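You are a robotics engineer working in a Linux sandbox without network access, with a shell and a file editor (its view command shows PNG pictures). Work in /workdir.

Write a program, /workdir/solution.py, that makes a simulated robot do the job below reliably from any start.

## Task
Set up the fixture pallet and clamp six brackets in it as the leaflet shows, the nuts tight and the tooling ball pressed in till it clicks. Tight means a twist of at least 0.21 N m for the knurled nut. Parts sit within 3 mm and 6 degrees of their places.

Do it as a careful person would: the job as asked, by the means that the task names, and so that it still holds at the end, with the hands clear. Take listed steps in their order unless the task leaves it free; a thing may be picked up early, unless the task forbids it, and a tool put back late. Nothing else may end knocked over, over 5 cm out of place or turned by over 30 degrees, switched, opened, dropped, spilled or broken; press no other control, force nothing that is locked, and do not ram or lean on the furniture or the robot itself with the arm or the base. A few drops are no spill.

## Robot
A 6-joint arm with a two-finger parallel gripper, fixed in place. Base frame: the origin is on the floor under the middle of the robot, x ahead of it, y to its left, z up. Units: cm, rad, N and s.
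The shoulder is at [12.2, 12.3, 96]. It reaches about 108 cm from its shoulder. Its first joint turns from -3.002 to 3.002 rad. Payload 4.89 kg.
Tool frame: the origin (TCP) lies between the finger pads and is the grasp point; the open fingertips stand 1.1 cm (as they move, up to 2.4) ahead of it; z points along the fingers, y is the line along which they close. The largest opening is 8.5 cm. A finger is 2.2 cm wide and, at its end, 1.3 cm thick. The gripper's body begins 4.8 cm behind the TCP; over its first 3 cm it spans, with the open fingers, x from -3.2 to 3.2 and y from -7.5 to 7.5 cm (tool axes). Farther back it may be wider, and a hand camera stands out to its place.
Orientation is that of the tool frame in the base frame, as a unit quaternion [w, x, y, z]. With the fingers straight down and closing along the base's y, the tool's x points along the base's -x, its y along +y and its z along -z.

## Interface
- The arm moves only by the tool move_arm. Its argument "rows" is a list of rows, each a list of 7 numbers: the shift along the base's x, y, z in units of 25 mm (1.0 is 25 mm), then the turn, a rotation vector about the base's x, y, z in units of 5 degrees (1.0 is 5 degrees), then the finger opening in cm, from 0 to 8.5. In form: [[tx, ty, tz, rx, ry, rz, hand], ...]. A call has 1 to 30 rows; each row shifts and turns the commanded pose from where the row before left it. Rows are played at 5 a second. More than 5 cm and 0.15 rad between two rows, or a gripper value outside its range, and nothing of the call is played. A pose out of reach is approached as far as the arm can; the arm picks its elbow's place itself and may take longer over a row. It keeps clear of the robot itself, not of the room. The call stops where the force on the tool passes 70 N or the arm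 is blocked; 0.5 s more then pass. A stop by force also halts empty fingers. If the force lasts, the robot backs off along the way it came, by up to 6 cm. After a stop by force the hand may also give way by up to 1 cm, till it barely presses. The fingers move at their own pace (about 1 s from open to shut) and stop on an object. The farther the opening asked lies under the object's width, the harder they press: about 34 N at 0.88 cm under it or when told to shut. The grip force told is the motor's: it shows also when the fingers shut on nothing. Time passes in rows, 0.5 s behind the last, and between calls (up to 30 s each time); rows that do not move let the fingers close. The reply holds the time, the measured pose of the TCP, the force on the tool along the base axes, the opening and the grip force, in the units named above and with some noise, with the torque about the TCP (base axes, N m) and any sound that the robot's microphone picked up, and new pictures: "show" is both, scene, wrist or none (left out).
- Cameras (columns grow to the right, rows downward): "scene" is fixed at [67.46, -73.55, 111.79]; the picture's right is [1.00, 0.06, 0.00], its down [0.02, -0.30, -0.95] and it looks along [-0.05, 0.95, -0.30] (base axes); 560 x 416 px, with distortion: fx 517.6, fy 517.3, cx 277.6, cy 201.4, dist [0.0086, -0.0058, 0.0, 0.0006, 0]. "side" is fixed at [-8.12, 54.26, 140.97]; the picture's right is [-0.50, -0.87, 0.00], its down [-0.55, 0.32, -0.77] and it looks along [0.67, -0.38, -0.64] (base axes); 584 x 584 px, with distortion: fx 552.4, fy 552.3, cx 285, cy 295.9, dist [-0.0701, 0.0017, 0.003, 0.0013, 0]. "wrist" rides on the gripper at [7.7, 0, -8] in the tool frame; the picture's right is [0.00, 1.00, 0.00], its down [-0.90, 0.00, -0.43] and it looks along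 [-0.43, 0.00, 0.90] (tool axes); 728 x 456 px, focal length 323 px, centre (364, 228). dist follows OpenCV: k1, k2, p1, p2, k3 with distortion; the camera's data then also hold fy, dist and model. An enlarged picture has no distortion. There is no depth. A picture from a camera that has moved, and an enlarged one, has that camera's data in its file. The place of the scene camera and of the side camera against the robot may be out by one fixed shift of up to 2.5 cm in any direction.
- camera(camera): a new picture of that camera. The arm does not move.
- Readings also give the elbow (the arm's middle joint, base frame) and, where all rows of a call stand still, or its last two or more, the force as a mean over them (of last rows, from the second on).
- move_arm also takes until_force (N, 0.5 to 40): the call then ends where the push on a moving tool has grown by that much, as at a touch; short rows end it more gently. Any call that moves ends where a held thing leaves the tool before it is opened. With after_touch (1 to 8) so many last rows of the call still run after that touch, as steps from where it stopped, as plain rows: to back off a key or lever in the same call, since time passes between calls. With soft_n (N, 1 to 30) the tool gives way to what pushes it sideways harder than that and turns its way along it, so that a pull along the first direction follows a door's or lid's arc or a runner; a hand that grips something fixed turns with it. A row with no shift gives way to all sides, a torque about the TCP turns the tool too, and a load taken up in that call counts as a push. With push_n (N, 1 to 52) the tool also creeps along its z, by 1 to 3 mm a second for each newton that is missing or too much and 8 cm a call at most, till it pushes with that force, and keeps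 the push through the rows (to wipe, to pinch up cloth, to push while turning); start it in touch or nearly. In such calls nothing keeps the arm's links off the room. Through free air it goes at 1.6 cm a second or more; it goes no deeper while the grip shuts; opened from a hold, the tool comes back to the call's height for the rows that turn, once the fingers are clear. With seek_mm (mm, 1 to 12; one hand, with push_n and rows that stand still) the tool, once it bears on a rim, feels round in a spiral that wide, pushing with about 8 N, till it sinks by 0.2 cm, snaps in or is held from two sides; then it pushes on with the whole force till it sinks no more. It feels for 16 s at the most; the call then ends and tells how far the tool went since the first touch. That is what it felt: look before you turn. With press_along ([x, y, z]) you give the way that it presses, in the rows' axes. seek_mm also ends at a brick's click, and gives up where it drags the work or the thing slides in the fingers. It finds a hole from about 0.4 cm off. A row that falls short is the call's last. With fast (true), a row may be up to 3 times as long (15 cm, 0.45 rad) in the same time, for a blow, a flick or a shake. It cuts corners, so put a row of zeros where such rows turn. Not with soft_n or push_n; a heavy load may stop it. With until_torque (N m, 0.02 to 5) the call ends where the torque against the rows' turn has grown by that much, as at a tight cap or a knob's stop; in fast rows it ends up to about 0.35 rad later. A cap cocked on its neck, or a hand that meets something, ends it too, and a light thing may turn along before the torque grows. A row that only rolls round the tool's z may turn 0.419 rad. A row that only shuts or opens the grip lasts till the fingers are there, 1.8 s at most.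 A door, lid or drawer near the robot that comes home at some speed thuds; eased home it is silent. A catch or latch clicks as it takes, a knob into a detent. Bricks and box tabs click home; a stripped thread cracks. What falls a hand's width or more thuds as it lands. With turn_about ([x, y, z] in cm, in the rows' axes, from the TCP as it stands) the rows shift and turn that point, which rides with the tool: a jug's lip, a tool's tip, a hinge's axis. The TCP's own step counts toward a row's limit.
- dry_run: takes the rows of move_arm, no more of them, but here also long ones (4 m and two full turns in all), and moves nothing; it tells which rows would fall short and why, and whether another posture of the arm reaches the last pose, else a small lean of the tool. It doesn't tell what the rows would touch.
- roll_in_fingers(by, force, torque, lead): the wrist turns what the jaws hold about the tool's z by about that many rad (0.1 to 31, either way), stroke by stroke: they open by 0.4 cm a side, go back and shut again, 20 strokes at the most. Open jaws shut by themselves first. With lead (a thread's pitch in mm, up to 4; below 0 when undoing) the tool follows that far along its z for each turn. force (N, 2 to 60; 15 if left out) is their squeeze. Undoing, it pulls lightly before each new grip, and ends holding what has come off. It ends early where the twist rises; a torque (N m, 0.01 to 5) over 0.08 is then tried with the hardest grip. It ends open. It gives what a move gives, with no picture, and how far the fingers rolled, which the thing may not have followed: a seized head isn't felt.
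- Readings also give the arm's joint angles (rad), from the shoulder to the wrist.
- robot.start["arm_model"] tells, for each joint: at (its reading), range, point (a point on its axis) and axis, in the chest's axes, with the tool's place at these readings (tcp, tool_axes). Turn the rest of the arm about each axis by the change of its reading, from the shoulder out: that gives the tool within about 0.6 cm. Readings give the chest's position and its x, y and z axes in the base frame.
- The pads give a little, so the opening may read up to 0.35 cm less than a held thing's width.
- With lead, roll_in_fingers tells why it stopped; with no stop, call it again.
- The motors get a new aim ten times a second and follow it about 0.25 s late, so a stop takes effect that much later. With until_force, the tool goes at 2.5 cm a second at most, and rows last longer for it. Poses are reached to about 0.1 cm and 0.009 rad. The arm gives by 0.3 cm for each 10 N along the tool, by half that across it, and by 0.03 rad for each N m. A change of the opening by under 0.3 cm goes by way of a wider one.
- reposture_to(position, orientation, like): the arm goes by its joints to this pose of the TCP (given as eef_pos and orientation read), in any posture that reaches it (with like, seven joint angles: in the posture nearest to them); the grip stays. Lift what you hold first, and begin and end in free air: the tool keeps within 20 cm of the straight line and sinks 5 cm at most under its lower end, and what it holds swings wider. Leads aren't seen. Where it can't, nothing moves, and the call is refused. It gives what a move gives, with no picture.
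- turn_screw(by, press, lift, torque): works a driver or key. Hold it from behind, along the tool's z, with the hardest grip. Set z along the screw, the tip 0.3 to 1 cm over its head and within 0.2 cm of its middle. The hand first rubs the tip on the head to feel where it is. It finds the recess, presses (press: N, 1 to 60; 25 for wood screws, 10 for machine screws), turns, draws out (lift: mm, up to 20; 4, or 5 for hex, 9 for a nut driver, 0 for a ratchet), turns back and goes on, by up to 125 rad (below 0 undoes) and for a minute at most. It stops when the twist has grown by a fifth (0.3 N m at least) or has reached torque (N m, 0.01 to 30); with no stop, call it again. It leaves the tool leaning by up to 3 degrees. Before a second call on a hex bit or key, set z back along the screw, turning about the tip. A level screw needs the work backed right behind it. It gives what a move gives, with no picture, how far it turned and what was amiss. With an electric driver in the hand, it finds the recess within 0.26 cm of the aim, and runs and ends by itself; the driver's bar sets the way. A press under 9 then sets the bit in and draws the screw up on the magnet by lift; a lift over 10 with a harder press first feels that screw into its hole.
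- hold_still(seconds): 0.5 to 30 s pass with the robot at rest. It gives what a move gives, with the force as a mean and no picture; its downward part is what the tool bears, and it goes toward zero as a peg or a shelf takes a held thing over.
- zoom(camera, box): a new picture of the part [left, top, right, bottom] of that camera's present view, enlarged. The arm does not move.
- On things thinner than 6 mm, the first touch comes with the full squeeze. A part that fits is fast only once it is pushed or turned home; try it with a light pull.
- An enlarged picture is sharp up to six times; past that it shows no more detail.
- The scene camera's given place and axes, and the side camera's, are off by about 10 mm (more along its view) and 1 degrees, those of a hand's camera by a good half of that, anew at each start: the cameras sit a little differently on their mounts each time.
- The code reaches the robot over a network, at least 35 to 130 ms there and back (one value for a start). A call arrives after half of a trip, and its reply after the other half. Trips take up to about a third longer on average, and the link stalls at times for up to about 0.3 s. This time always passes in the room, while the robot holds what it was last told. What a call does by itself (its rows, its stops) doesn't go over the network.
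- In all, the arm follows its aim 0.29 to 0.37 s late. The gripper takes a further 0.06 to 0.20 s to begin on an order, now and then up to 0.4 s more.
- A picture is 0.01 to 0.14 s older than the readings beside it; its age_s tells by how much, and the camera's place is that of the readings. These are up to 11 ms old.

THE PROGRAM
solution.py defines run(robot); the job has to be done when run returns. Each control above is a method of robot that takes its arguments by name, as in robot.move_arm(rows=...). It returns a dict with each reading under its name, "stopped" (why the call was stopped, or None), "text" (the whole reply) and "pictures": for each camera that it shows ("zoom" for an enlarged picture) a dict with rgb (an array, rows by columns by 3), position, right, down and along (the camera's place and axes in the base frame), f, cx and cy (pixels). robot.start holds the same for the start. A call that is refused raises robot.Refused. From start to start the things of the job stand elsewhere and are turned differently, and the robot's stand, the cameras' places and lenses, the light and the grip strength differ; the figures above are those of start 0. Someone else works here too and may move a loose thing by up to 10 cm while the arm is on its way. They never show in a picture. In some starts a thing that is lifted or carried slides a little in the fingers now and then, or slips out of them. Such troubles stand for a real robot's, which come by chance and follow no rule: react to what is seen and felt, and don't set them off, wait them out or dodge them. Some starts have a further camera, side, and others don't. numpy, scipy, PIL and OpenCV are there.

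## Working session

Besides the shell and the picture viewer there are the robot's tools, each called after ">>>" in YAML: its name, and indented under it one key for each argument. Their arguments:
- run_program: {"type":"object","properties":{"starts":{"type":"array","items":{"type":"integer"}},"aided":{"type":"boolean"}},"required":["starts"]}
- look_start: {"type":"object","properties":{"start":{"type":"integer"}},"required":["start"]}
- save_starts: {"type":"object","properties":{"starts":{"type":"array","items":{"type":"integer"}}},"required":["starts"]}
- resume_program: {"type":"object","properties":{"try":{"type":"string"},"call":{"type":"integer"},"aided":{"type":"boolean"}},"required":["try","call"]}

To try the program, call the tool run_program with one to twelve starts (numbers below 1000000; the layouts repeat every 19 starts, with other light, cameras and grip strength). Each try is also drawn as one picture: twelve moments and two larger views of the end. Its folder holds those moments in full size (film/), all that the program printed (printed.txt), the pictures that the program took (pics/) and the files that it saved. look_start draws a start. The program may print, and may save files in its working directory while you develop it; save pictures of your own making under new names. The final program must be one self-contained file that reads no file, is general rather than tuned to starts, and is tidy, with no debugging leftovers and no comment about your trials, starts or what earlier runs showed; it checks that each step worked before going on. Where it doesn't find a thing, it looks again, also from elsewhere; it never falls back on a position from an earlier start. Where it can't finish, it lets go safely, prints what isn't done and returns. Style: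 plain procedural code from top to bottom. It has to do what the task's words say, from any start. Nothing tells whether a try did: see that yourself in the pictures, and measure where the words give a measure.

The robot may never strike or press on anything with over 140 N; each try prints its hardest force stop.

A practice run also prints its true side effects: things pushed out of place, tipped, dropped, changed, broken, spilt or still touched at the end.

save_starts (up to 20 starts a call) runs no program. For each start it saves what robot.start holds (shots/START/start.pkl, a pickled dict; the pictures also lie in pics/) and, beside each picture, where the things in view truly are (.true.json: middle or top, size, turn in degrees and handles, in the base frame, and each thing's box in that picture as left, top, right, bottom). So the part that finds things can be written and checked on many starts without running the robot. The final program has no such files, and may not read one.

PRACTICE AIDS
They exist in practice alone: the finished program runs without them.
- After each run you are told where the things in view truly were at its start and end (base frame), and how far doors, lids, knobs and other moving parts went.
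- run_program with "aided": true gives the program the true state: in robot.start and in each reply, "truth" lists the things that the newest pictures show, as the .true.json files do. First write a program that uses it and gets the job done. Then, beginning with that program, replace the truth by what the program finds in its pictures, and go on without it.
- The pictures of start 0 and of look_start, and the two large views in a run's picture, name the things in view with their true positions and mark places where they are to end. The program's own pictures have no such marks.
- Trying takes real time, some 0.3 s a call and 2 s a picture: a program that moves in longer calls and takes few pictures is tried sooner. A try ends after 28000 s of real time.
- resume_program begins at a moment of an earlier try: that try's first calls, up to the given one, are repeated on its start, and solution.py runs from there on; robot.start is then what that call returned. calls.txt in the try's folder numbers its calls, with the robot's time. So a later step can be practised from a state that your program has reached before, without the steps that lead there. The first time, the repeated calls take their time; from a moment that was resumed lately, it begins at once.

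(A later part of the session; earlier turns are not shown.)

```bash
cd /workdir && cat src/d_arm* src/e_pallet*
```

```text
# ---------------------------------------------------------------- the arm and the hand

OPEN = 8.5
LOW_WAY, HIGH_WAY = 6.3, 12.0   # above the bench: the hand and its load clear any loose part, or the full pallet
CAMERA_PITCH = np.radians(25.5)
CAMERA_MOUNT = make_pose((7.7, 0, -8), (0, -CAMERA_PITCH, 0)) @ flat_pose(0, 0, 0, np.pi / 2)


def finger_reach(gap):
    """How far the fingertips stand ahead of the TCP: they swing on 5.7 cm links."""
    return 2.4 - 5.715 + np.sqrt(5.715 ** 2 - (gap / 2 - 0.62) ** 2)


def hand_pieces(gap):
    """The corners of the hand's convex pieces, in the tool frame."""
    tip, half = finger_reach(gap), gap / 2
    inner, outer = (half + 0.65, tip - 4.35), (half + 2.44, tip - 5.0)

    def rounded(*pivots):
        return [(y + 0.7 * np.cos(a), z + 0.7 * np.sin(a)) for y, z in pivots for a in np.arange(8) * np.pi / 4]

    shapes = [(1.15, [(half - 0.03, tip + 0.04), (half + 0.8, tip + 0.04), (half + 0.8, tip - 3.8), (half - 0.03, tip - 3.8)]),
              (0.8, [(half + 0.7, tip - 0.1), (half + 1.4, tip - 0.7), (half + 1.7, tip - 3.8), (half + 0.7, tip - 3.8)]),
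              (0.8, rounded(inner, outer)), (2.0, rounded((1.27, -7.65), inner)), (1.4, rounded((6.7, -3.9), (6.2, -8.7)))]
    pieces = [np.array([(x, side * y, z) for y, z in shape for x in (-width, width)])
              for width, shape in shapes for side in (-1, 1)]
    return pieces + [np.array(rectangle(-1.4, 1.4, -2.5, 2.5, -4.8) + rectangle(-3.3, 3.3, -4.4, 4.4, -7.0)
                              + rectangle(-3.8, 3.8, -4.4, 4.4, -14))]


@lru_cache
def hand_points(gap):
    """Points on the fingers, the hand, the camera, the box opposite it and the wrist, to test for room."""
    pieces, tip = hand_pieces(gap), finger_reach(gap)
    tips = [np.array(block(-1.1, 1.1, side * gap / 2, side * (gap / 2 + 1.3), tip - 1, tip)) for side in (-1, 1)]
    backs = [np.linspace((x, side * (gap / 2 + 1.4), tip - 0.7), (x, side * (gap / 2 + 3.15), tip - 4.7), 6)
             for x in (-0.8, 0, 0.8) for side in (-1, 1)]
    body = [np.array(corners) for corners in (block(3, 10.5, -5, 5, -13, -6.3), block(-7.5, -3, -3.5, 3.5, -15, -8),
                                              block(-5.5, 5.5, -5.5, 5.5, -30, -15))]
    return np.vstack([points_on(tips + backs + pieces[:4], 0.4), points_on(pieces[4:] + body, 1.0)])


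def tool_pose(position, heading, lean=0.0):
    """Fingers down, with the hand camera facing along heading; lean swings the fingers that way."""
    return flat_pose(*position, heading) @ make_pose(turn=(0, np.pi - lean, 0))


def arm_lengths(start):
    arm = start["arm_model"]
    points, axes = np.array(arm["point"]), np.array(arm["axis"])
    flat = points - np.outer((points - points[0]) @ axes[1], axes[1])
    return {"shoulder": points[0] + start["chest position"], "offset": (points[6] - points[0]) @ axes[1],
            "limbs": np.linalg.norm(flat[3] - flat[1]) + np.linalg.norm(flat[4] - flat[3]),
            "wrist": np.linalg.norm(np.cross(flat[6] - flat[4], axes[6])),
            "hand": (np.array(arm["tcp"]) - points[5]) @ axes[6], "roll": arm["range"][6][1]}


def wrist_frame(cell, pose):
    """For a tool pose: the forearm's end as seen from the shoulder, and the ways across the arm and along the wrist."""
    arm = cell["arm"]
    centre = pose[:3, 3] - arm["hand"] * pose[:3, 2] - arm["shoulder"]
    bearing = np.arctan2(centre[1], centre[0]) - np.arcsin(min(1.0, arm["offset"] / np.hypot(*centre[:2])))
    across = np.array([-np.sin(bearing), np.cos(bearing), 0])
    outward = unit(np.cross(pose[:3, 2], across))
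    return centre - arm["wrist"] * outward, across, outward


def posture(cell, pose):
    """For a tool pose: the length that the arm has to spare, and the angle of its last joint."""
    end, across, outward = wrist_frame(cell, pose)
    spare = cell["arm"]["limbs"] - np.linalg.norm(end - cell["arm"]["offset"] * across)
    return spare, np.arctan2(outward @ pose[:3, 1], -outward @ pose[:3, 0])


def forearm_points(cell, pose):
    """Points under the forearm's end, which comes low when the tool leans far."""
    end, across, _ = wrist_frame(cell, pose)
    steps = [(a, b, c) for a in (4, -2, -8, -14, -19) for b, c in ((0, -6), (4.5, -4), (-4.5, -4), (-12, -2))]
    return cell["arm"]["shoulder"] + end + np.array(steps) @ np.array([across, np.cross(across, UP), UP])


def reachable(cell, pose, spare=1.0):
    length, roll = posture(cell, pose)
    return length > spare and abs(roll) < cell["arm"]["roll"] - 0.1


def bearing_of(cell, point):
    """The direction from the arm's axis to a point."""
    away = np.asarray(point[:2]) - cell["arm"]["shoulder"][:2]
    return np.arctan2(away[1], away[0])


def note(cell, reply):
    """Keep a reply's readings."""
    w, x, y, z = reply["orientation"]
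    cell["tool"] = make_pose(reply["eef_pos"], Rotation.from_quat([x, y, z, w]).as_rotvec())
    cell["reply"], cell["gap"] = reply, reply["finger_gap"]
    cell["heard"] += "".join(line for line in reply["text"].splitlines() if line.startswith("heard"))
    return reply


def rows_between(cell, start, goal, stride):
    """Poses from start to goal; the hand rolls the way round that its last joint allows."""
    first, last = posture(cell, start)[1], posture(cell, goal)[1]
    roll = last - first
    swing = turn_of(goal @ flat_pose(0, 0, 0, -roll) @ inverse(start))
    if abs(roll) < 0.5:
        roll, swing = 0.0, turn_of(goal @ inverse(start))
    shift = goal[:3, 3] - start[:3, 3]
    count = int(max(1, np.ceil(np.linalg.norm(shift) / stride), np.ceil((abs(roll) + np.linalg.norm(swing)) / 0.14)))
    poses = []
    for share in np.arange(1, count + 1) / count:
        pose = make_pose(turn=share * swing) @ start @ flat_pose(0, 0, 0, share * roll)
        pose[:3, 3] = start[:3, 3] + share * shift
        poses.append(pose)
    return poses


def move(cell, goals, opening=None, stride=4.0, rest=0, **options):
    """Move the tool through the goal poses; gives the reason if the move was stopped."""
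    if opening is not None:
        cell["opening"] = float(np.clip(opening, 0, OPEN))
    poses = [cell["aim"]]
    for goal in goals:
        if np.abs(goal - poses[-1]).max() > 1e-4:
            poses += rows_between(cell, poses[-1], goal, stride)
    poses += poses[-1:] * rest
    for first in range(0, len(poses) - 1, 30):
        part = poses[first:first + 31]
        rows = [[*((b[:3, 3] - a[:3, 3]) / 2.5).tolist(), *(np.degrees(turn_of(b @ inverse(a))) / 5).tolist(),
                 cell["opening"]] for a, b in zip(part, part[1:])]
        reply = note(cell, cell["robot"].move_arm(rows=rows, show="none", **options))
        cell["aim"] = part[-1]
        if reply["stopped"] or np.abs(difference(cell["aim"], cell["tool"]) * (1, 1, 1, 15, 15, 15)).max() > 0.3:
            cell["aim"] = cell["tool"]
        if reply["stopped"]:
            return reply["stopped"]
    return None


def settle(cell, goal):
    """Correct what the readings show to be left of the way to the goal."""
    for _ in range(5):
        miss = difference(goal, cell["tool"])
        if (np.abs(miss) < (0.06, 0.06, 0.1, 0.008, 0.008, 0.008)).all():
            return
        cell["aim"] = shifted(goal, -0.7 * miss)
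        if move(cell, [goal], rest=1, until_force=10):
            return


def clear_height(cell, heights, pose):
    """How high the tool has to be for the hand and its load to pass over a map of heights."""
    points, grasp = [hand_points(OPEN), hand_points(0.0)], cell["grasp"]
    if grasp:
        points.append(apply(grasp["held"], POINTS[grasp["kind"]]))
    points = apply(pose, np.vstack(points))
    above = points[:, 2] - cell["bench"]
    lift = (np.maximum(grid_values(cell, heights, points) + 2, LOW_WAY) - above).max()
    return pose[2, 3] + max(0.0, min(lift, HIGH_WAY - above.min()))


def travel(cell, goal, opening=None):
    """Go to a pose over whatever stands on the way; behind the pallet, by the leaflet, go straight in and out."""
    path, corners = [cell["aim"]], []
    if span(path[0][:3, 3], goal[:3, 3]) > 10:
        behind = [max(0.0, apply(inverse(cell["pallet"]), pose[:3, 3])[1] - 16) for pose in (path[0], goal)]
        corners = [flat_pose(*(-far * cell["pallet"][:3, 1])) @ pose for far, pose in zip(behind, (path[0], goal)) if far > 0]
    for corner in corners + [goal]:
        path += rows_between(cell, path[-1], corner, 3.5)
    heights = cv2.dilate(np.max([known_heights(cell), cell["others"]], 0), disc(int(3 / GRID)))
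    needed, steps = np.array([clear_height(cell, heights, pose) for pose in path]), np.arange(len(path))
    levels = (needed - 2.0 * (np.abs(steps - steps[:, None]) - 1).clip(0)).max(1)
    path = [raised(pose, level - pose[2, 3]) for pose, level in zip(path, levels)]
    return move(cell, path[:1], opening, 2.5) or move(cell, path, stride=4.5) or move(cell, [goal], stride=2.5, rest=1)


# ---------------------------------------------------------------- the hand camera

def add_screens(view, pieces):
    """Note the things that stand in a picture's way."""
    view["screens"] = view.get("screens", []) + [solid_of(corners) for corners in pieces]
    view["unscreened"] = view.get("unscreened", True) & ~silhouette(view, pieces, 3)
    view.setdefault("clear", view["unscreened"])


def make_view(cell, picture, on_hand=True):
    axes = Rotation.from_matrix(np.array([picture["right"], picture["down"], picture["along"]]).T)
    told = make_pose(picture["position"], axes.as_rotvec())
    view = {"rgb": np.ascontiguousarray(picture["rgb"]), "f": picture["f"], "pose": told,
            "centre": np.array([picture["cx"], picture["cy"]]) - 0.5, "gains": cell["gains"]}
    if on_hand:
        view["tool"] = flat_pose(*cell["offset"]) @ told @ inverse(CAMERA_MOUNT)
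        view["pose"] = view["tool"] @ cell["mount"]
        add_screens(view, [apply(view["tool"], corners) for corners in hand_pieces(cell["gap"])])
    return view


def wide_view(cell):
    return make_view(cell, cell["robot"].camera(camera="wrist")["pictures"]["wrist"])


def close_view(cell, point, radius):
    """An enlarged picture that shows radius round a point."""
    lens = dict(cell["lens"], pose=cell["tool"] @ cell["mount"])
    height, width = lens["rgb"].shape[:2]
    half = np.clip(radius * pixels_per_cm(lens, flat_pose(*point)), height / 12, height / 2) * np.array([width / height, 1])
    middle = np.clip(project(lens, point), half, (width, height) - half)
    box = [int(round(edge)) for edge in (*(middle - half), *(middle + half))]
    return make_view(cell, cell["robot"].zoom(camera="wrist", box=box)["pictures"]["zoom"])


def looking_at(point, distance, heading, lean):
    """The tool pose that puts a point in the middle of the hand camera's picture."""
    pose = tool_pose((0, 0, 0), heading, lean)
    pose[:3, 3] = np.asarray(point) - apply(pose @ CAMERA_MOUNT, (0, 0, distance))
    return pose


def viewpoint(cell, point, distance, lean, turn=0.0):
    """A pose that looks at a point from the robot's side, turned aside; it draws back for want of reach or room."""
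    for share in np.linspace(0, 1, 25):
        heading = bearing_of(cell, point) + turn * (1 - share)
        pose = looking_at(point, distance + 8 * share, heading, lean + share * (0.7 - lean))
        points = apply(pose, hand_points(OPEN))
        if reachable(cell, pose, 2) and (points[:, 2] - cell["bench"] > grid_values(cell, cell["others"], points)).all():
            break
    return pose


def open_cell(robot):
    """The state that all steps share."""
    start = robot.start
    cell = {"robot": robot, "arm": arm_lengths(start), "mount": CAMERA_MOUNT, "offset": np.zeros(3), "gains": None,
            "opening": OPEN, "grasp": None, "heard": "", "placed": [], "loose": [], "surveys": 0, "hunts": [],
            "failed grasps": [], "others": np.full(GRID_SHAPE, HIGH_WAY, np.float32)}
    note(cell, start)
    cell["aim"] = cell["tool"]
    cell["offset"] = cell["tool"][:3, 3] - make_view(cell, start["pictures"]["wrist"])["tool"][:3, 3]
    cell["lens"] = make_view(cell, start["pictures"]["wrist"])
    return cell


# ---------------------------------------------------------------- colours

def balance(picture):
    """The gains that give the green bench in a picture its usual colour and brightness."""
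    rgb = cv2.blur(picture, (5, 5)).reshape(-1, 3)[::7].astype(float)
    greenness = 1 - (rgb[:, 0] + rgb[:, 2] + 16) / (2 * rgb[:, 1] + 16)
    bench = rgb[(greenness > 0.09) & (greenness < 0.25) & (rgb[:, 1] > 70) & (rgb[:, 1] >= rgb.max(1))]
    return np.array([128, 157, 136]) / np.median(bench, 0) if len(bench) > 500 else np.ones(3)


def colours(view):
    """Masks of the picture's colours."""
    if "colours" not in view:
        gains = balance(view["rgb"]) if view["gains"] is None else view["gains"]
        rgb = cv2.GaussianBlur((view["rgb"] * gains).astype(np.float32), (0, 0), 0.7)
        red, green, blue = (rgb[..., k] + 8 for k in range(3))
        masks = {"green": (green > 1.08 * red) & (green > 1.04 * blue) & (green > 0.55 * (red + blue)) & (green > 65),
                 "blue": (red < np.where(blue > 145, 0.9, 0.66) * blue) & (green < 1.02 * blue) & (blue > 75),
                 "red": (green < np.where(red > 200, 0.8, 0.62) * red) & (green - blue < 0.3 * (red - green)) & (red > 35),
                 "orange": (blue < 0.52 * red) & (green - blue >= 0.2 * red) & (red > green) & (red > 45)}
        masks["grey"] = ~(masks["green"] | masks["blue"] | masks["red"] | masks["orange"])
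        masks["light"] = masks["grey"] & (green > 122)
        masks["dark"] = masks["grey"] & (green < 140)
        even = cv2.morphologyEx(green, cv2.MORPH_GRADIENT, disc(1)) < 0.11 * green
        masks["bare"] = (masks["green"] | masks["blue"]) & even
        masks["shiny"] = ~(masks["bare"] | masks["red"] | masks["orange"])
        view["colours"] = masks
    return view["colours"]


# ---------------------------------------------------------------- finding the pallet and calibrating the camera

def spot_pallet(cell, view):
    """The pallet's pose in a picture taken from high above, or None."""
    eye, scale = view["pose"][:3, 3], 3
    ticks = np.arange(-70 * scale, 70 * scale) / scale
    ground = np.stack([*np.meshgrid(eye[0] + ticks, eye[1] + ticks), np.full((len(ticks),) * 2, BENCH_HEIGHT + 2.2)], -1)
    grey = mask_at(view, colours(view)["grey"], ground).astype(np.uint8)
    fits = [(0.6, None)]
    for width in (2, 4):
        plates = cv2.morphologyEx(cv2.medianBlur(grey, 7), cv2.MORPH_OPEN, disc(width * scale))
        for contour in cv2.findContours(plates, cv2.RETR_EXTERNAL, cv2.CHAIN_APPROX_SIMPLE)[0]:
            (u, v), sides, angle = cv2.minAreaRect(contour)
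            if not (26 < max(sides) / scale < 44 and 10 < min(sides) / scale < 19):
                continue
            middle = ground[int(v), int(u)]
            yaw = np.radians(angle if sides[0] > sides[1] else angle + 90)
            if np.sin(bearing_of(cell, middle) - yaw) < 0:
                yaw += np.pi
            for size in (1.0, (PALLET[3] - PALLET[2]) * scale / min(sides)):
                pose = flat_pose(*(eye + size * (middle - eye)), yaw) @ flat_pose(*-MODELS["pallet"]["middle"])
                pose = search([view], MODELS["pallet"], pose, 4, np.radians(np.arange(-8, 9, 2)), 0.3)[1]
                pose = refine([view], MODELS["pallet"], pose, (2, 2, 3, 0.05), (1.2, 0.8, 0.6, 0.4, 0.3))
                fits.append((agreement(view, MODELS["pallet"], pose, 0.2), pose))
    return best_of(fits)[1]


def find_pallet(cell):
    """Look down where the scene camera shows the orange nests, then all along the space in front of the robot."""
    scene = make_view(cell, cell["robot"].start["pictures"]["scene"], on_hand=False)
    rows, columns = np.nonzero(cv2.erode(colours(scene)["orange"].astype(np.uint8), disc(1)))
    places = [cell["tool"][:2, 3]] + [62 * np.array([np.cos(a), np.sin(a)]) for a in (0.4, 0.0, 0.8, -0.4, 1.2, -0.8)]
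    if len(rows) > 30:
        places.insert(0, np.median(on_plane(scene, np.stack([columns, rows], 1), BENCH_HEIGHT + 1.2), 0)[:2])
    for place in places:
        place = place * np.clip(np.hypot(*place) - 8, 48, 66) / np.hypot(*place)
        move(cell, [looking_at((*place, BENCH_HEIGHT), 52, bearing_of(cell, place), -CAMERA_PITCH)], OPEN, rest=1)
        view = wide_view(cell)
        pose = spot_pallet(cell, view)
        if pose is not None:
            cell["gains"] = balance(view["rgb"])
            return pose
    return None


def calibrate(cell, pallet):
    """Fit the pallet's pose and the hand camera's true mount to pictures from several sides; True if they agree."""
    model, views, marks, gaps = MODELS["pallet"], [], [], []
    corners = np.array(rectangle(-10, 10, -4, 6, 0) + [(x, 0, STUD_TOP) for x in STUDS])
    for x, distance, heading, lean, radius in ((0, 36, 0, -0.6, 12), (0, 30, 0, 0.35, 11), (4.8, 22, 1.3, 0, 9),
                                               (4.8, 19, 0, 0, 7), (-1, 22, -1.4, 0, 9)):
        point = apply(pallet, (x, 1.2, 2))
        move(cell, [looking_at(point, distance, yaw_of(pallet) + np.pi / 2 + heading, lean)], rest=2)
        view = close_view(cell, point, radius)
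        pose = search([view], model, pallet, 2.5, np.radians([-2, -1, 0, 1, 2]), 0.2)[1]
        pose = refine([view], model, pose, (1, 1, 2, 0.02, 0.02, 0.02), (0.8, 0.6, 0.4, 0.3, 0.2, 0.1))
        gaps.append(cell["tool"][:3, 3] - view["tool"][:3, 3])
        if agreement(view, model, pose, 0.08) > 0.55:
            views.append(view)
            marks.append(project(view, apply(pose, corners)))
    if len(views) < 4:
        return False

    def scene_of(values):
        mount = cell["mount"] @ make_pose(values[4:7], values[7:])
        return [(dict(view, pose=view["tool"] @ mount), shifted(pallet, values[:4])) for view in views]

    def misses(values):
        return np.concatenate([(project(view, apply(pose, corners)) - mark).ravel()
                               for (view, pose), mark in zip(scene_of(values), marks)])

    rough = least_squares(misses, np.zeros(10), loss="soft_l1").x
    values = rough + fit_edges(model, lambda v: scene_of(rough + v), [1, 1, 1, 0.05, 1, 1, 1, 0.03, 0.03, 0.03],
                               (0.25, 0.15, 0.1, 0.07, 0.07))
    if np.median([agreement(view, model, pose, 0.08) for view, pose in scene_of(values)]) < 0.65:
        return False
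    cell["pallet"] = flat_pose(*np.mean(gaps, 0)) @ shifted(pallet, values[:4])
    cell["offset"] = cell["offset"] + np.mean(gaps, 0)
    cell["mount"] = cell["mount"] @ make_pose(values[4:7], values[7:])
    cell["bench"] = cell["pallet"][2, 3] + PALLET[4]
    return True
```

```bash
cd /workdir && cat src/f_survey*
```

```text
# ---------------------------------------------------------------- the map of the bench

GRID, GRID_CORNER, GRID_SHAPE = 0.4, (-68, -22), (190, 320)


def bench_grid(cell, height):
    """Points at a height above the bench, in rows and columns along the pallet's axes."""
    y, x = GRID * np.indices(GRID_SHAPE)
    return apply(cell["pallet"], np.stack([x, y, np.full(GRID_SHAPE, height)], -1) + (*GRID_CORNER, PALLET[4]))


def grid_index(cell, points):
    """The columns and rows of the grid under some points."""
    return np.rint((apply(inverse(cell["pallet"]), points)[..., :2] - GRID_CORNER) / GRID).astype(np.int32)


def grid_values(cell, grid, points):
    """The values of a map, or of a stack of maps, under some points."""
    columns, rows = np.moveaxis(grid_index(cell, points), -1, 0)
    return grid[..., rows.clip(0, GRID_SHAPE[0] - 1), columns.clip(0, GRID_SHAPE[1] - 1)]


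def colour_share(views, points, names):
    """For each point, the share of the pictures showing it that have one of these colours there."""
    votes = seen = 0.0
    for view in views:
        clear = view["clear"]
        votes = votes + mask_at(view, clear & np.any([colours(view)[name] for name in names], 0), points)
        seen = seen + mask_at(view, clear, points)
    return (votes / np.maximum(seen, 1)).astype(np.float32)


def bench_area(cell, views):
    """The cells of the grid that lie on the green bench, whatever stands on them."""
    green = (colour_share(views, bench_grid(cell, 0), ["green"]) > 0.6).astype(np.uint8)
    green = cv2.morphologyEx(green, cv2.MORPH_OPEN, disc(5))
    area = np.zeros_like(green)
    if green.any():
        cv2.fillConvexPoly(area, cv2.convexHull(cv2.findNonZero(green)), 1)
    return area


def open_bench(cell):
    """The cells of the bench that the hand can get at: within reach, and neither under nor behind anything tall."""
    foot, axis = bench_grid(cell, 0), cell["arm"]["shoulder"]
    tall = cv2.morphologyEx((cell["others"] > 9).astype(np.uint8), cv2.MORPH_OPEN, disc(4))
    screened = np.any([grid_values(cell, tall, axis + share * (foot - axis)) for share in np.linspace(0.6, 1, 20)], 0)
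    return cell["area"] * (~screened & (np.hypot(*np.moveaxis(foot - axis, -1, 0)[:2]) < 115))


def known_things(cell, but=None):
    """The kinds and poses of the pallet, the parts on it and the loose parts, save one."""
    loose = [(part["kind"], part["pose"]) for part in cell["loose"] if part is not but]
    return [("pallet", cell["pallet"])] + cell["placed"] + loose


def pieces_of(things):
    return [apply(pose, corners) for kind, pose in things for corners in MODELS[kind]["pieces"]]


def known_heights(cell, but=None):
    """How high the known things stand on each cell, without a part and without the stud that it may hang on."""
    heights = np.zeros(GRID_SHAPE, np.float32)
    for corners in sorted(pieces_of(known_things(cell, but)), key=lambda corners: corners[:, 2].max()):
        top = corners[:, 2].max()
        if but is None or span(corners.mean(0), but["pose"][:3, 3]) > 0.6 or top < but["pose"][2, 3] + 0.3:
            cv2.fillConvexPoly(heights, cv2.convexHull(grid_index(cell, corners)), top - cell["bench"])
    return heights


def without(cell, heights, kind, pose):
    """A map of heights with a part taken out of it, and with what the part lies on cut down to below it."""
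    floor, footprint = underside(kind, pose) - cell["bench"], np.zeros(GRID_SHAPE, np.uint8)
    for corners in pieces_of([(kind, pose)]):
        cv2.fillConvexPoly(footprint, cv2.convexHull(grid_index(cell, corners)), 1)
    footprint = cv2.dilate(footprint, disc(2 if floor < 0.6 else 12))
    return np.where(footprint, np.minimum(heights, np.float32(max(0.0, floor - 0.6))), heights)


def other_heights(cell, views):
    """How high anything else may stand on each cell: space is free where bare bench or a lower part shows through."""
    things, area = known_things(cell), cell["area"]
    filled = np.maximum.accumulate(area.any(1)[:, None] | (area > 0), 0)
    heights, levels = np.zeros(GRID_SHAPE, np.float32), (0.2, 0.7, 1.3, 2, 3, 4, 5.5, 7, 9, 12, 16, 22)
    for level, above in zip(levels, levels[1:]):
        points = bench_grid(cell, level)
        lower = [corners for corners in pieces_of(things) if corners[:, 2].max() < cell["bench"] + level]
        for view in views:
            through = (colours(view)["bare"] | silhouette(view, lower, 4)) & view["clear"]
            filled[filled] = ~mask_at(view, through, points[filled])
        heights[filled] = above
    for kind, pose in things:
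        heights = without(cell, heights, kind, pose)
    return cv2.morphologyEx(heights, cv2.MORPH_OPEN, np.ones((2, 2), np.uint8))


def blue_heights(cell, views):
    """The blue things, which look as bare as the bench: the tray's rim and the blue sample."""
    blue = (colour_share(views, bench_grid(cell, 1.2), ["blue"]) > 0.4) & (cv2.erode(cell["area"], disc(3)) > 0)
    blue, heights = cv2.erode(blue.astype(np.uint8), disc(1)), np.zeros(GRID_SHAPE, np.float32)
    for contour in cv2.findContours(blue, cv2.RETR_EXTERNAL, cv2.CHAIN_APPROX_SIMPLE)[0]:
        hull = cv2.convexHull(contour)
        if cv2.contourArea(hull) * GRID ** 2 > 100:
            cv2.polylines(heights, [hull], True, 2.0, 2)
        elif cv2.contourArea(hull) * GRID ** 2 > 3:
            cv2.polylines(heights, [hull], True, 3.8, 5)
    return heights


# ---------------------------------------------------------------- finding the loose parts

COUNT = {"nest": 3, "nut": 3, "strap": 3, "bracket": 6, "holder": 1, "washer": 3, "ball": 1}    # the easiest to see first
COLOUR = {"nest": "orange", "bracket": "light", "strap": "dark", "washer": "grey", "nut": "red", "ball": "shiny",
          "holder": "grey"}
SURE, LIKELY, POSSIBLE = 0.7, 0.55, 0.33    # likenesses in the pictures of the whole bench
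PLAIN_TO_SEE = {"nest": 0.65, "bracket": 0.55, "strap": 0.6, "washer": 0.66, "nut": 0.52, "ball": 0.6,
                "holder": 0.6}    # likenesses from close by
FLOORS = {"washer": (1.7, 0.8, 0.0)}    # above the bench: on a peg, on the pegs' plate, on the bench


def new_part(kind, pose, moves=0, sure=False):
    """A loose part, with how often it has been moved and whether it has just been seen from all round."""
    return {"kind": kind, "pose": pose, "moves": moves, "sure": sure}


def forget(cell, part):
    cell["loose"] = [other for other in cell["loose"] if other is not part]


def still_needed(cell):
    return {kind: count - sum(kind == other for other, _ in cell["placed"]) for kind, count in COUNT.items()}


def lacking(cell, kind):
    return max(0, COUNT[kind] - sum(other == kind for other, _ in known_things(cell)))


def body_points(model):
    """Points well inside a model's outline."""
    points = np.vstack([edge[0] for edge in model["edges"]])
    return model["middle"] + 0.7 * (points[::len(points) // 60 + 1] - model["middle"])


def best_views(views, model, pose, count):
    """The pictures that show a part whole and largest."""
    points = apply(pose, model["middle"] + 1.6 * (body_points(model) - model["middle"]))
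    shown = [mask_at(view, view["clear"], points).mean() for view in views]
    order = sorted(range(len(views)), key=lambda k: -shown[k] ** 3 * pixels_per_cm(views[k], pose))
    return [views[k] for k in order[:count] if shown[k] > max(0.5, 0.85 * max(shown))]


def likeness(views, kind, pose, slack):
    """From 0 to 1: how well the pictures show this part at this pose, by its edges and its colour."""
    model = MODELS[kind]
    points = apply(pose, body_points(model))
    tinted = np.mean([colour_share([view], points, [COLOUR[kind]]).mean() for view in views])
    return np.mean([agreement(view, model, pose, slack) for view in views]) * min(1.0, tinted / 0.6)


def fit_near(views, kind, place):
    """The upright part of a kind that suits the pictures best near a place: (likeness, pose)."""
    model = MODELS[kind]
    pose = flat_pose(*(place - model["middle"]))
    chosen = best_views(views, model, pose, 3 if kind in ROUND else 2)
    if not chosen:
        return 0.0, pose
    turns = np.radians(np.arange(0, 180, 6 if kind == "nest" else 9))
    score, pose = search(chosen, model, pose, *((1.6, [0], 0.12) if kind in ROUND else (3.0, turns, 0.3)))
    if score < 0.22:
        return 0.0, pose
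    chosen = best_views(views, model, pose, 3) or chosen
    pose = refine(chosen, model, pose, (0.5, 0.5, 0.3, 1e-4 if kind in ROUND else 0.1), (0.5, 0.3, 0.2))
    return likeness(chosen, kind, pose, 0.12), pose


def find_parts(cell, views):
    """What looks like an upright part of a kind that is lacking: (likeness, kind, pose), the likeliest first."""
    foot = bench_grid(cell, 0)
    room = cell["open"] * (known_heights(cell) == 0)
    things = room * (colour_share(views, foot, ["green", "blue"]) < 0.3)
    bulky = cv2.morphologyEx(things, cv2.MORPH_OPEN, disc(int(4.5 / GRID)), borderValue=0)
    room = cv2.erode(room, disc(1))
    prior = room * (1 - cv2.dilate(bulky, disc(3))) * (1.3 - cv2.GaussianBlur(things.astype(np.float32), (0, 0), 2 / GRID))
    parts = []
    for kind in COUNT:
        found, size = [], np.array(SIZE[kind][:2])
        for floor in FLOORS.get(kind, (0.0,)):
            points = bench_grid(cell, floor + MODELS[kind]["middle"][2])
            share = cv2.GaussianBlur(colour_share(views, points, [COLOUR[kind]]), (0, 0), 0.25 * size.min() / GRID)
            merit = (share > (0.7 if kind in ROUND else 0.55)) * share * (prior + room * (kind in ("nest", "nut")))
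            while merit.max() > 0 and sum(score > SURE for score, _ in found) < lacking(cell, kind):
                place = points.reshape(-1, 3)[merit.argmax()]
                merit[np.hypot(*np.moveaxis(points - place, -1, 0)[:2]) < (1.5 if kind in ROUND else 2.6)] = 0
                score, pose = fit_near(views, kind, place)
                pose = raised(pose, max(0.0, cell["bench"] - pose[2, 3]))
                rivals = [item for item in found if span(pose[:3, 3], item[1][:3, 3]) < 0.8 * size.min()]
                if score > max([POSSIBLE] + [item[0] for item in rivals]):
                    found = [item for item in found if all(item is not rival for rival in rivals)] + [(score, pose)]
                if score > LIKELY:
                    covered = (np.abs(apply(inverse(pose), foot)[..., :2]) < size / 2 + 0.5).all(-1)
                    merit[covered] = prior[covered] = 0
        parts += [(score, kind, pose) for score, pose in found]
    return sorted(parts, key=lambda item: -item[0])


def with_ends_told(view, pose):
    """A bracket's pose, turned end for end if the picture shows its side and the bores there the other way round."""
    other, sight = pose @ flat_pose(0, 0, 0, np.pi), unit(view["pose"][:3, 3] - pose[:3, 3])
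    gain = agreement(view, MODELS["bores"], other, 0.06) - agreement(view, MODELS["bores"], pose, 0.06)
    return other if gain > 0.1 and abs(sight @ pose[:3, 0]) > 0.25 else pose


def look_closely(cell, kind, pose):
    """Measure a loose part from just above it; gives its pose, or None if it is not there."""
    model, fits, level = MODELS[kind], [], abs(pose[2, 2]) > 0.99
    view = close_view(cell, middle_of(kind, pose), max(SIZE[kind]) / 2 + 1.4)
    turns = [0] if kind in ROUND and level else np.radians(np.arange(-12, 13, 3))
    for number, start in enumerate([pose, turned_over(kind, pose)] if kind in ("strap", "nut") and level else [pose]):
        for _, fit in peaks([view], model, start, 1.2, turns, 0.08, 3):
            fit = refine([view], model, fit, (0.3, 0.3, 0.1, 0.05 if len(turns) > 1 else 1e-4), (0.3, 0.2, 0.1, 0.06))
            chamfers = agreement(view, MODELS["chamfers"], fit, 0.06) if kind == "strap" else 0.0
            fits.append((likeness([view], kind, fit, 0.05) + 0.4 * chamfers - 0.04 * number, fit))
    pose = best_of(fits)[1]
    if likeness([view], kind, pose, 0.05) < PLAIN_TO_SEE[kind] - 0.12 * (not upright(pose)):
        return None
    if underside(kind, pose) < cell["bench"] + 0.15:
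        pose = raised(pose, cell["bench"] - underside(kind, pose))
        pose = refine([view], model, pose, (0.3, 0.3, 1e-4, 1e-4), (0.1, 0.06))
    return with_ends_told(view, pose) if kind == "bracket" else pose


def survey(cell):
    """Look over the whole bench, each time from other places, map it and note the parts found; gives the pictures."""
    views, rounds = [], ((0, 0, 38, 0), (7, 5, 33, 0.7), (-6, -4, 33, -0.7), (3, 9, 42, 0.3))
    dx, dy, distance, turn = rounds[cell["surveys"] % 4]
    for x, y, lean in ((-42, 5, -0.35), (-15, 5, -0.35), (10, 5, -0.35), (30, 5, -0.35),
                       (30, 27, 0.05), (8, 27, 0.05), (-16, 27, 0.05), (-42, 27, 0.05)):
        pose = viewpoint(cell, apply(cell["pallet"], (x + dx, y + dy, PALLET[4])), distance, lean + 0.02 * dy * (y > 10))
        if views:
            move(cell, [pose], 0, rest=2)
        else:
            travel(cell, pose, 0)
        views.append(wide_view(cell))
    cell["surveys"] += 1
    cell["area"] = bench_area(cell, views)
    cell["others"], cell["blue"] = other_heights(cell, views), blue_heights(cell, views)
    cell["open"] = open_bench(cell)
    for score, kind, pose in find_parts(cell, views):
        if not lacking(cell, kind) or any(span(part["pose"][:3, 3], pose[:3, 3]) < 2 for part in cell["loose"]):
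            continue
        if score < SURE:
            stopped = travel(cell, viewpoint(cell, middle_of(kind, pose), 22, 0, turn))
            pose = None if stopped else look_closely(cell, kind, pose)
        if pose is not None:
            cell["loose"].append(new_part(kind, pose))
    cell["others"] = other_heights(cell, views)
    cell.setdefault("fixtures", cv2.dilate(cell["others"], disc(3)) > 0)
    return views


# ---------------------------------------------------------------- finding a part that has fallen or been moved

def focus_on(cell, view, kind):
    """The view with only those edges left that have the kind's colour and belong to nothing known or bulky."""
    things, masks = known_things(cell), colours(view)
    scale = view["f"] / (view["pose"][2, 3] - cell["bench"])
    strange = ~(masks["green"] | masks["blue"] | silhouette(view, pieces_of(things), 3))
    depth = cv2.distanceTransform(cv2.medianBlur(strange.astype(np.uint8), 5), cv2.DIST_L2, 5)
    limit = (0.5 * sorted(SIZE[kind])[1] + 1.8) * scale
    slight = cv2.distanceTransform((depth < limit).astype(np.uint8), cv2.DIST_L2, 5) > limit + 4
    focus = cv2.dilate(masks[COLOUR[kind]].astype(np.uint8), disc(3)) * (view["clear"] & slight)
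    for other, pose in things:
        for pixel in seen_edges(view, MODELS[other], pose)[1]:
            cv2.circle(focus, pixel.round().astype(int).tolist(), int(0.14 * pixels_per_cm(view, pose)) + 1, 0, -1)
    return dict(view, focus=focus.astype(np.float32))


def look_round(cell, place, distance, radius):
    """Pictures of a place from three sides."""
    views, by_leaflet = [], apply(inverse(cell["pallet"]), place)[1] > 14
    for turn, lean in ((0.0, -0.1 if by_leaflet else -CAMERA_PITCH), (-1.0, 0.15), (1.0, 0.15)):
        travel(cell, viewpoint(cell, place, distance, lean, turn), OPEN)
        views.append(close_view(cell, place, radius))
    return views


def attitudes(kind):
    """Ways in which a part may lean, about 15 degrees apart."""
    for tilt in np.radians(np.arange(0, 181, 15)):
        count = 1 if kind in ROUND else max(1, 2 * round(6 * np.sin(tilt)))
        for spin in np.arange(count) * np.pi / count:
            yield make_pose(turn=(0, tilt, 0)) @ flat_pose(0, 0, 0, spin)


def guess_poses(cell, views, kind, place, radius):
    """Rough poses of a part near a place: flat on the bench on each of its sides, or the likeliest ways to lean."""
    model, step, flat, leaning = MODELS[kind], 0.06 * max(SIZE[kind]), [], []
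    turns = np.arange(24) * np.pi / 12
    for side, _ in SIDES[kind]:
        pose = resting_pose(kind, flat_pose(*(place - model["middle"])), side, cell["bench"])
        flat += [fit for _, fit in peaks(views, model, pose, radius, turns / 2 if side[2] ** 2 == 1 else turns, step, 2)]
    for lying in attitudes(kind):
        pose = search(views[:1], model, flat_pose(*place) @ lying @ flat_pose(*-model["middle"]), radius, turns, step)[1]
        shifts = np.arange(-5, 5, step / 2)[:, None] * unit(middle_of(kind, pose) - views[0]["pose"][:3, 3])
        shifts = shifts[underside(kind, pose) + shifts[:, 2] > cell["bench"] - 0.5]
        if len(shifts):
            scores = sum(slide_scores(view, model, pose, shifts, step) * len(seen_edges(view, model, pose)[0]) ** 0.5
                         for view in views)
            leaning.append((scores.max(), flat_pose(*shifts[scores.argmax()]) @ pose))
    return flat + [pose for _, pose in sorted(leaning, key=lambda item: -item[0])[:16]]


def fit_any_way_up(cell, views, kind, place, radius):
    """The part of a kind, lying any way up within radius of a place, that suits the pictures best: (likeness, pose)."""
    model, size = MODELS[kind], max(SIZE[kind])
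    sharp = [focus_on(cell, view, kind) for view in views]
    heights = cv2.dilate(np.maximum(known_heights(cell), 2.0), disc(3))

    def fitted(pose):
        pose = refine(views, model, pose, (0.6, 0.6, 0.6, 0.2, 0.2, 0.2), size * np.array([0.1, 0.07, 0.05, 0.03, 0.02]))
        support = grid_values(cell, heights, apply(pose, POINTS[kind])).max()
        score = likeness(sharp, kind, pose, 0.07)
        if kind == "bracket":
            ends = [pose, pose @ flat_pose(0, 0, 0, np.pi)]
            bores = max(np.mean([agreement(view, MODELS["bores"], end, 0.07) for view in views]) for end in ends)
            score *= 1 + 0.5 * max(0.0, bores - 0.4)
        if kind == "washer":    # seen edge on, it has too few edges to be told from other things
            score *= min(1.0, 0.65 + 0.7 * abs(pose[2, 2]))
        return score * (-0.5 < underside(kind, pose) - cell["bench"] < support + 0.5), pose

    best = best_of([fitted(pose) for pose in guess_poses(cell, sharp, kind, place, radius)])
    for _ in range(3):
        if not 0.1 < best[0] < 0.75:
            break
        middle, steps = flat_pose(*model["middle"]), np.vstack([np.eye(3), -np.eye(3)])
        nudges = [make_pose(shift=0.17 * size * step) for step in steps] + [make_pose(turn=0.3 * step) for step in steps]
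        nudges += [make_pose(turn=np.pi * step) for step in steps[:2]]
        better = best_of([fitted(best[1] @ middle @ nudge @ inverse(middle)) for nudge in nudges])
        if better[0] < best[0] + 0.01:
            break
        best = better
    return best


def hunt(cell, kind, place):
    """Look round a place for a part, first from afar and then from close by, and note it; True if one is there."""
    place = np.array([place[0], place[1], cell["bench"] + 3])
    score, pose = fit_any_way_up(cell, look_round(cell, place, 31, 14), kind, place, 12)
    if score > 0.2 and grid_values(cell, cv2.dilate(cell["open"], disc(3)), pose[:3, 3]):
        place = middle_of(kind, pose)
        score, pose = fit_any_way_up(cell, look_round(cell, place, 24, max(SIZE[kind]) / 2 + 2.5), kind, place, 2)
    if score < (0.6 if grid_values(cell, cell["fixtures"], middle_of(kind, pose)) else 0.46):
        return False
    if kind == "washer" and pose[2, 2] < 0:
        pose = turned_over(kind, pose)
    if pose[2, 2] > 0.998:
        pose = resting_pose(kind, pose, -UP, pose[2, 3])
    pose = raised(pose, max(0.0, cell["bench"] - underside(kind, pose)))
    cell["loose"] = [part for part in cell["loose"] if span(part["pose"][:3, 3], pose[:3, 3]) > 1.5]
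    cell["loose"].append(new_part(kind, pose, sure=score > 0.55))
    return True


def search_bench(cell, kind):
    """Survey the bench again; while a kind is lacking, look closer at what is new, on the pallet or of its colour."""
    points = bench_grid(cell, 1.2)
    share = colour_share(survey(cell), points, [COLOUR[kind]])
    unknown = cell["open"] * (cell["others"] > 0) * (0.3 + share) * (1.15 - cell["fixtures"])
    merit = cv2.GaussianBlur(unknown.astype(np.float32), (0, 0), 0.8 / GRID)
    for x in (-8, 8):
        column, row = grid_index(cell, apply(cell["pallet"], (x, 1, 0)))
        merit[row, column] = 0.25
    for _ in range(3):
        if lacking(cell, kind):
            visits = sum(np.linalg.norm(points - place, axis=2) < 9 for other, place in cell["hunts"] if other == kind)
            cell["hunts"].append((kind, points.reshape(-1, 3)[(merit * 0.3 ** visits).argmax()]))
            hunt(cell, *cell["hunts"][-1])
```

```bash
cd /workdir && cat src/g_pick*
```

```text
# ---------------------------------------------------------------- choosing a grasp

# A grip: the hand's possible headings in the part's frame, the part's width between the fingers, the grip's middle,
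# how far the fingertips go past that middle, how low on the part they may go, and whether it can be fitted so.
ALONG_X, ALONG_Y, ANY = np.array([0, np.pi]), np.array([-0.5, 0.5]) * np.pi, np.arange(24) * np.pi / 12
BOSS_FLATS = (np.arange(8) + 0.5) * np.pi / 4
GRIPS = {"nest": [(BOSS_FLATS, 1.7, (0, 0, 2.4), 1.05, 1.32, True), (ANY, 1.75, (0, 0, 2.4), 1.05, 1.32, False),
                  (ALONG_X, 7.76, (0, 0, 0.7), 0.6, 0.12, False)],
         "bracket": [(ALONG_X, 5.8, (0, 0, 3.44), 1.7, 0.9, True), (ALONG_X, 5.8, (0, 0, 3.44), 0.85, 0.9, True),
                     (ALONG_Y, 0.8, (0, 0, 3.3), 2.0, 0.9, False), (ALONG_X, 6.58, (0, 0, 0.55), 0.6, 0.12, False)],
         "strap": [(ALONG_X, 2.78, (0, 0, 0.6), 0.48, 0.12, True), (ALONG_Y, 7.6, (0, 0, 0.55), 0.6, 0.12, False),
                   (ALONG_X, 2.78, (1.6, 0, 0.6), 0.48, 0.12, False), (ALONG_X, 2.78, (-1.6, 0, 0.6), 0.48, 0.12, False)],
         "washer": [(ANY, 2.37, (0, 0, 0.3), 0.75, -0.45, True)],
         "nut": [(ANY, 2.95, (0, 0, 1.2), 1.03, 0.15, True)],
         "ball": [(ANY, 1.57, (0, 0, 1.9), 0.46, 1.42, True), (ANY, 1.57, (0, 0, 1.9), 0.8, 0.15, False)]}
LEANS = np.radians([0, 10, 20, 30, 38, 45, -10, -20, -30, -40, -50, -57])
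FINGER_HALF = 1.1
STAND_OFF = 5.5


def obstacle_maps(cell, part=None):
    """Height maps of what stands round a part, with several margins, and the cost of reaching into each."""
    known, others = known_heights(cell, part), cell["others"]
    if part:
        others = without(cell, others, part["kind"], part["pose"])
    maps = [known, cv2.dilate(known, disc(1)), cv2.dilate(known, disc(3)),
            cv2.erode(others, disc(3)), others, cv2.dilate(others, disc(2)), cell["blue"], cv2.dilate(cell["blue"], disc(1))]
    return np.array(maps), np.array([6, 2, 0.3, 3, 1.5, 0.3, 3, 1])


def clash(cell, maps, tool, gaps):
    """The cost of having the hand at a pose, with its fingers at each of some gaps."""
    points = np.vstack([apply(tool, hand_points(gap)) for gap in gaps] + [forearm_points(cell, tool)])
    above = points[:, 2] - cell["bench"]
    depths = (grid_values(cell, maps[0], points) - above).max(1).clip(0)
    return 100.0 * (above.min() < 0.03) + maps[1] @ np.log2(1 + 2 * depths)


def placings(cell, kind, target, held):
    """The ways round that the part may sit at its target and the arm can put it there, the easiest first."""
    poses = [target @ flat_pose(0, 0, 0, turn) for turn in ((0,) if kind == "bracket" else (0, np.pi))]
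    poses = [pose for pose in poses if reachable(cell, raised(pose, 9) @ inverse(held), 0.5)]
    return sorted(poses, key=lambda pose: abs(posture(cell, pose @ inverse(held))[1]))


def resting_side(kind, held):
    """The side, underside first, on to which a held part can be let drop without the hand touching the bench.

    Gives that side and the direction in the part that points down as it is let go, or None.
    """
    body = hand_points(OPEN)[hand_points(OPEN)[:, 2] < -3]
    for side, tilt in SIDES[kind]:
        down = held[:3, :3] @ side
        lean = np.arctan2(down[0], down[2])
        down = apply(make_pose(turn=(0, -np.sign(lean) * np.clip(abs(lean) - 0.5, 0, tilt), 0)), down)
        if down[2] > 0.5 and abs(down[1]) < 0.3 and (body @ down).max() < (apply(held, POINTS[kind]) @ down).max() - 0.1:
            return side, down @ held[:3, :3]
    return None


def finger_place(past, floors, asides):
    """How well the fingers cover a grip's middle, how far they go past it and how far they shift along their width.

    They keep above some floors, each given by its depth under that middle and by the fingers' lean on it.
    """
    places = []
    for aside in asides:
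        depth = min([past] + [(height - FINGER_HALF * abs(np.sin(lean)) - aside * np.sin(lean)) / np.cos(lean)
                              for height, lean in floors if np.cos(lean) > 0.1])
        places.append((min(depth, FINGER_HALF - abs(aside)) - 0.01 * abs(aside), depth, aside))
    return max(places)


def grasp_options(cell, part):
    """Every way to take a part as it lies, with a first cost that leaves its surroundings aside."""
    kind, pose, options = part["kind"], part["pose"], []
    if kind in ROUND:
        bearing = bearing_of(cell, pose[:3, 3])
        front = (0.02 * np.cos(bearing), 0.02 * np.sin(bearing), 1) @ pose[:3, :3]
        pose = pose @ flat_pose(0, 0, 0, np.arctan2(front[1], front[0]))
    on_peg = kind == "washer" and 1.4 < pose[2, 3] - cell["bench"] < 2.0
    floor = underside(kind, pose) + (-0.48 if on_peg else 0.12)
    for number, (headings, width, middle, past, lowest, fit) in enumerate(GRIPS[kind]):
        for heading in headings:
            frame = pose @ flat_pose(*middle, heading)
            plumb, cant = np.arctan2(-frame[2, 0], frame[2, 2]), abs(frame[2, 1])
            if cant > 0.6:
                continue
            for swing in np.unique(np.r_[0, plumb + LEANS].round(3)):
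                lean = wrap(swing - plumb)
                floors = [(frame[2, 3] - floor - cant * width / 2, lean), (middle[2] - lowest, swing)]
                cover, depth, aside = finger_place(past, floors, (0,) if swing == 0 else (0, -0.35, 0.35, -0.7, 0.7))
                if abs(lean) > 1.01 or cover < 0.02 or (lowest > 0.5 and abs(wrap(swing)) > 1.6):
                    continue
                tool = frame @ tool_pose((0, 0, 0), 0, swing) @ flat_pose(aside, 0, depth - finger_reach(width))
                held = inverse(tool) @ (pose @ flat_pose(0, 0, 0, heading) if kind in ROUND else pose)
                options.append({"cost": 0.3 * number + abs(lean) + cant + 3 * max(0.0, 0.17 - cover), "kind": kind,
                                "tool": tool, "held": held, "width": width, "depth": depth, "fit": fit and swing == 0})
    return options


def alike(pose, other, distance):
    return (np.abs(difference(pose, other)) < (distance, distance, distance, 0.3, 0.3, 0.3)).all()


def plan_grasp(cell, part, target, maps):
    """The cheapest grasp of a part, or None; a grasp that is not fit for placing serves to move or turn it first."""
    best, detour = {"cost": 50.0}, 1 + part["moves"]
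    options = grasp_options(cell, part)
    for grasp in sorted(options, key=lambda grasp: grasp["cost"] + 2 * detour * (not grasp["fit"])):
        tool, cost = grasp["tool"], grasp["cost"]
        if cost + 2 * detour * (not grasp["fit"]) > best["cost"]:
            break
        if not (reachable(cell, tool, 0.6) and reachable(cell, raised(tool, 3), 0.3)):
            continue
        fit = grasp["fit"] and bool(placings(cell, part["kind"], target, grasp["held"]))
        if not fit:
            rest = resting_side(part["kind"], grasp["held"])
            if rest is None:
                continue
            cost += detour * (5 + 3 * round(rest[0][2])) + 0.8 * np.arccos(min(1.0, grasp["held"][2, :3] @ rest[1])) ** 3
        cost += 0.04 * abs(posture(cell, tool)[1])
        cost += 0.08 * np.linalg.norm(difference(tool, cell["tool"])[3:]) * (span(tool[:3, 3], cell["tool"][:3, 3]) < 6)
        cost += 4.0 * sum(alike(tool, other, 0.6) for other in cell["failed grasps"])
        for room, extra in ((1.5, 0.0), (0.7, 0.35)):
            if cost + extra < best["cost"]:
                opening = min(OPEN, grasp["width"] + room)
                total = cost + extra + clash(cell, maps, tool, (opening, grasp["width"]))
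                if total < best["cost"]:
                    best = dict(grasp, cost=total, fit=fit, opening=opening, part=part)
    return best if "tool" in best else None


def on_pallet(cell, part):
    local = apply(inverse(cell["pallet"]) @ part["pose"], POINTS[part["kind"]])
    return bool(((np.abs(local[:, 0]) < PALLET[1]) & (local[:, 1] > PALLET[2]) & (local[:, 1] < PALLET[3])).any())


def easiest_part(cell, kind, target):
    """The loose part of a kind to take next: one that is in the way on the pallet, else the easiest; or None."""
    choices = [(-np.inf, None)]
    for part in cell["loose"]:
        grasp = part["kind"] == kind and plan_grasp(cell, part, target, obstacle_maps(cell, part))
        if grasp:
            choices.append((30 * on_pallet(cell, part) + 2 * part["moves"] - grasp["cost"], part))
    return best_of(choices)[1]


# ---------------------------------------------------------------- picking a part up and standing it down

def backed_off(cell, tool):
    """The pose from which a grasp is approached."""
    for distance in (STAND_OFF, 4.0):
        pose = tool @ flat_pose(0, 0, -distance)
        if reachable(cell, pose, 0.3):
            break
    return pose


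def let_go(cell, opening):
    cell["grasp"] = None
    move(cell, [], opening, rest=3)
    move(cell, [backed_off(cell, cell["aim"])], stride=1.5, rest=1)


def holding(cell):
    return cell["gap"] > 0.3 and cell["reply"]["grip_force"] > 8


def holding_well(cell):
    return holding(cell) and -0.4 < cell["gap"] - cell["grasp"]["width"] < 0.3


def close_on(cell, grasp):
    """Go down round a part and shut the fingers; True if they hold it, else they let go again.

    If a finger comes down on something beside the part, the shallower grasp serves only to move the part.
    """
    tool = grasp["tool"]
    move(cell, [tool @ flat_pose(0, 0, -4.5)], grasp["opening"], rest=1)
    for _ in range(2):
        if not move(cell, [tool @ flat_pose(0, 0, -0.6)], stride=0.5, until_force=6):
            move(cell, [tool], stride=0.2, rest=1, until_force=6)
        short = np.linalg.norm(difference(tool, cell["tool"])[:3])
        if short < 0.4:
            settle(cell, tool)
            break
    if short < max(0.4, grasp["depth"] + 0.25):
        move(cell, [], 0, rest=2)
        cell["grasp"] = dict(grasp, held=inverse(cell["tool"]) @ tool @ grasp["held"], fit=grasp["fit"] and short < 0.4)
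        if holding_well(cell):
            return True
    let_go(cell, grasp["opening"])
    return False


def hover_over(cell, part, target):
    """Go over a part and measure it, till the grasp that suits it best is the one under the hand; gives it, or None."""
    kind, hover = part["kind"], np.eye(4)
    sure, part["sure"] = part["sure"], False
    for _ in range(4):
        grasp = plan_grasp(cell, part, target, obstacle_maps(cell, part))
        if grasp is None or alike(grasp["tool"], hover, 1.5):
            return grasp
        hover = grasp["tool"]
        if travel(cell, backed_off(cell, hover), grasp["opening"]):
            cell["failed grasps"].append(hover)
            return None
        seen = look_closely(cell, kind, part["pose"])
        if seen is not None:
            part["pose"] = seen
        elif not sure:
            forget(cell, part)
            hunt(cell, kind, part["pose"][:3, 3])
            return None
    return None


def pick(cell, part, target):
    """Take a part and lift it; True if it came up in the fingers."""
    grasp = hover_over(cell, part, target)
    if grasp is None:
        return False
    if close_on(cell, grasp):
        if not (move(cell, [raised(cell["aim"], 3)], stride=0.5, until_force=25) and holding(cell)):
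            forget(cell, part)
            cell["others"] = without(cell, cell["others"], part["kind"], part["pose"])
            return holding(cell)
        move(cell, [grasp["tool"]], stride=0.5, until_force=6)
        let_go(cell, grasp["opening"])
    cell["failed grasps"].append(grasp["tool"])
    return False


def measure_held(cell):
    """Measure how the part lies in the fingers, in which it may have slid or swung; False if it is not held well."""
    if not holding_well(cell):
        return False
    grasp = cell["grasp"]
    kind, fits, down = grasp["kind"], [(0.4, None)], -cell["tool"][2, :3]
    view = close_view(cell, middle_of(kind, cell["tool"] @ grasp["held"]) - 0.4 * UP, max(SIZE[kind]) / 2 + 1.0)
    for pitch, twist in [(0, 0), (-0.15, 0), (0.15, 0)] + [(0, -0.1), (0, 0.1)] * (kind == "nest"):
        for slide in (0, 0.3, 0.6, 0.9, 1.2, -0.3, -0.6):
            start = shifted(grasp["held"], np.r_[slide * down, 0, pitch, twist])
            held = shifted(start, fit_edges(MODELS[kind], lambda v: [(view, view["tool"] @ shifted(start, v))],
                                            (0.3, 0.2, 0.3, 0.02, 0.08, 0.03), (0.35, 0.25, 0.15, 0.08, 0.05)))
            fits.append((agreement(view, MODELS[kind], view["tool"] @ held, 0.04), held))
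            if fits[-1][0] > 0.7:
                break
        if best_of(fits)[0] > 0.6:
            break
    if best_of(fits)[1] is not None:
        grasp["held"] = inverse(cell["tool"]) @ view["tool"] @ best_of(fits)[1]
    return True


def free_spots(cell, maps, release):
    """For each way round, a few places well apart at which there is room to let the held part go: (cost, shift)."""
    grasp, spots = cell["grasp"], []
    room = GRID * cv2.distanceTransform((maps[0][[0, 4, 6]].max(0) == 0) * cv2.erode(cell["open"], disc(5)), cv2.DIST_L2, 5)
    places = bench_grid(cell, 0)[::4, ::4][room[::4, ::4] > 1]
    for turn in np.arange(-6, 6) * np.pi / 6:
        points = apply(flat_pose(0, 0, 0, turn) @ release, POINTS[grasp["kind"]])
        spare = grid_values(cell, room, places[:, None] + points).min(1, initial=4.0)
        costs = 3 / (spare + 0.01) + 0.015 * np.linalg.norm(places - cell["tool"][:3, 3], axis=1) + 0.05 * abs(turn)
        found = []
        while len(found) < 8 and costs.min(initial=6) < 6:
            cost, place = costs.min(), places[costs.argmin()]
            costs[np.linalg.norm(places - place, axis=1) < 6] = 6
            tool = flat_pose(*place, turn) @ release @ inverse(grasp["held"])
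            if reachable(cell, tool) and reachable(cell, backed_off(cell, tool)):
                found.append((cost + clash(cell, maps, raised(tool, 0.6), (grasp["opening"],)), flat_pose(*place, turn)))
        spots += found
    return sorted(spots, key=lambda item: item[0])


def choose_spot(cell, target):
    """Where the held part can be taken well again: its poses as it is let go and at rest; else where it came from."""
    grasp, maps = cell["grasp"], obstacle_maps(cell)
    kind, (side, down) = grasp["kind"], resting_side(grasp["kind"], grasp["held"]) or (-UP, -UP)
    release = resting_pose(kind, cell["tool"] @ grasp["held"], down, 0)
    release = flat_pose(*-middle_of(kind, release)[:2], 0) @ release
    rest = resting_pose(kind, release, side, 0)
    least, best = 40.0, (grasp["tool"] @ grasp["held"],) * 2
    for cost, shift in free_spots(cell, maps, release):
        later = cost + 2 * (side[2] > -1) < least and plan_grasp(cell, new_part(kind, shift @ rest), target, maps)
        if later and cost + later["cost"] < least:
            least, best = cost + later["cost"], (shift @ release, shift @ rest)
    return best


def set_down(cell, target):
    """Stand the held part down where it is easy to take again, and note it there."""
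    grasp, (release, rest) = cell["grasp"], choose_spot(cell, target)
    travel(cell, raised(release, 2.5) @ inverse(grasp["held"]))
    if not holding(cell):
        return
    measure_held(cell)
    if not move(cell, [raised(release, 1) @ inverse(grasp["held"])], stride=0.5, until_force=6):
        move(cell, [raised(release, -0.3) @ inverse(grasp["held"])], stride=0.15, until_force=4)
    let_go(cell, grasp["opening"])
    cell["loose"].append(new_part(grasp["kind"], rest, grasp["part"]["moves"] + 1))
```

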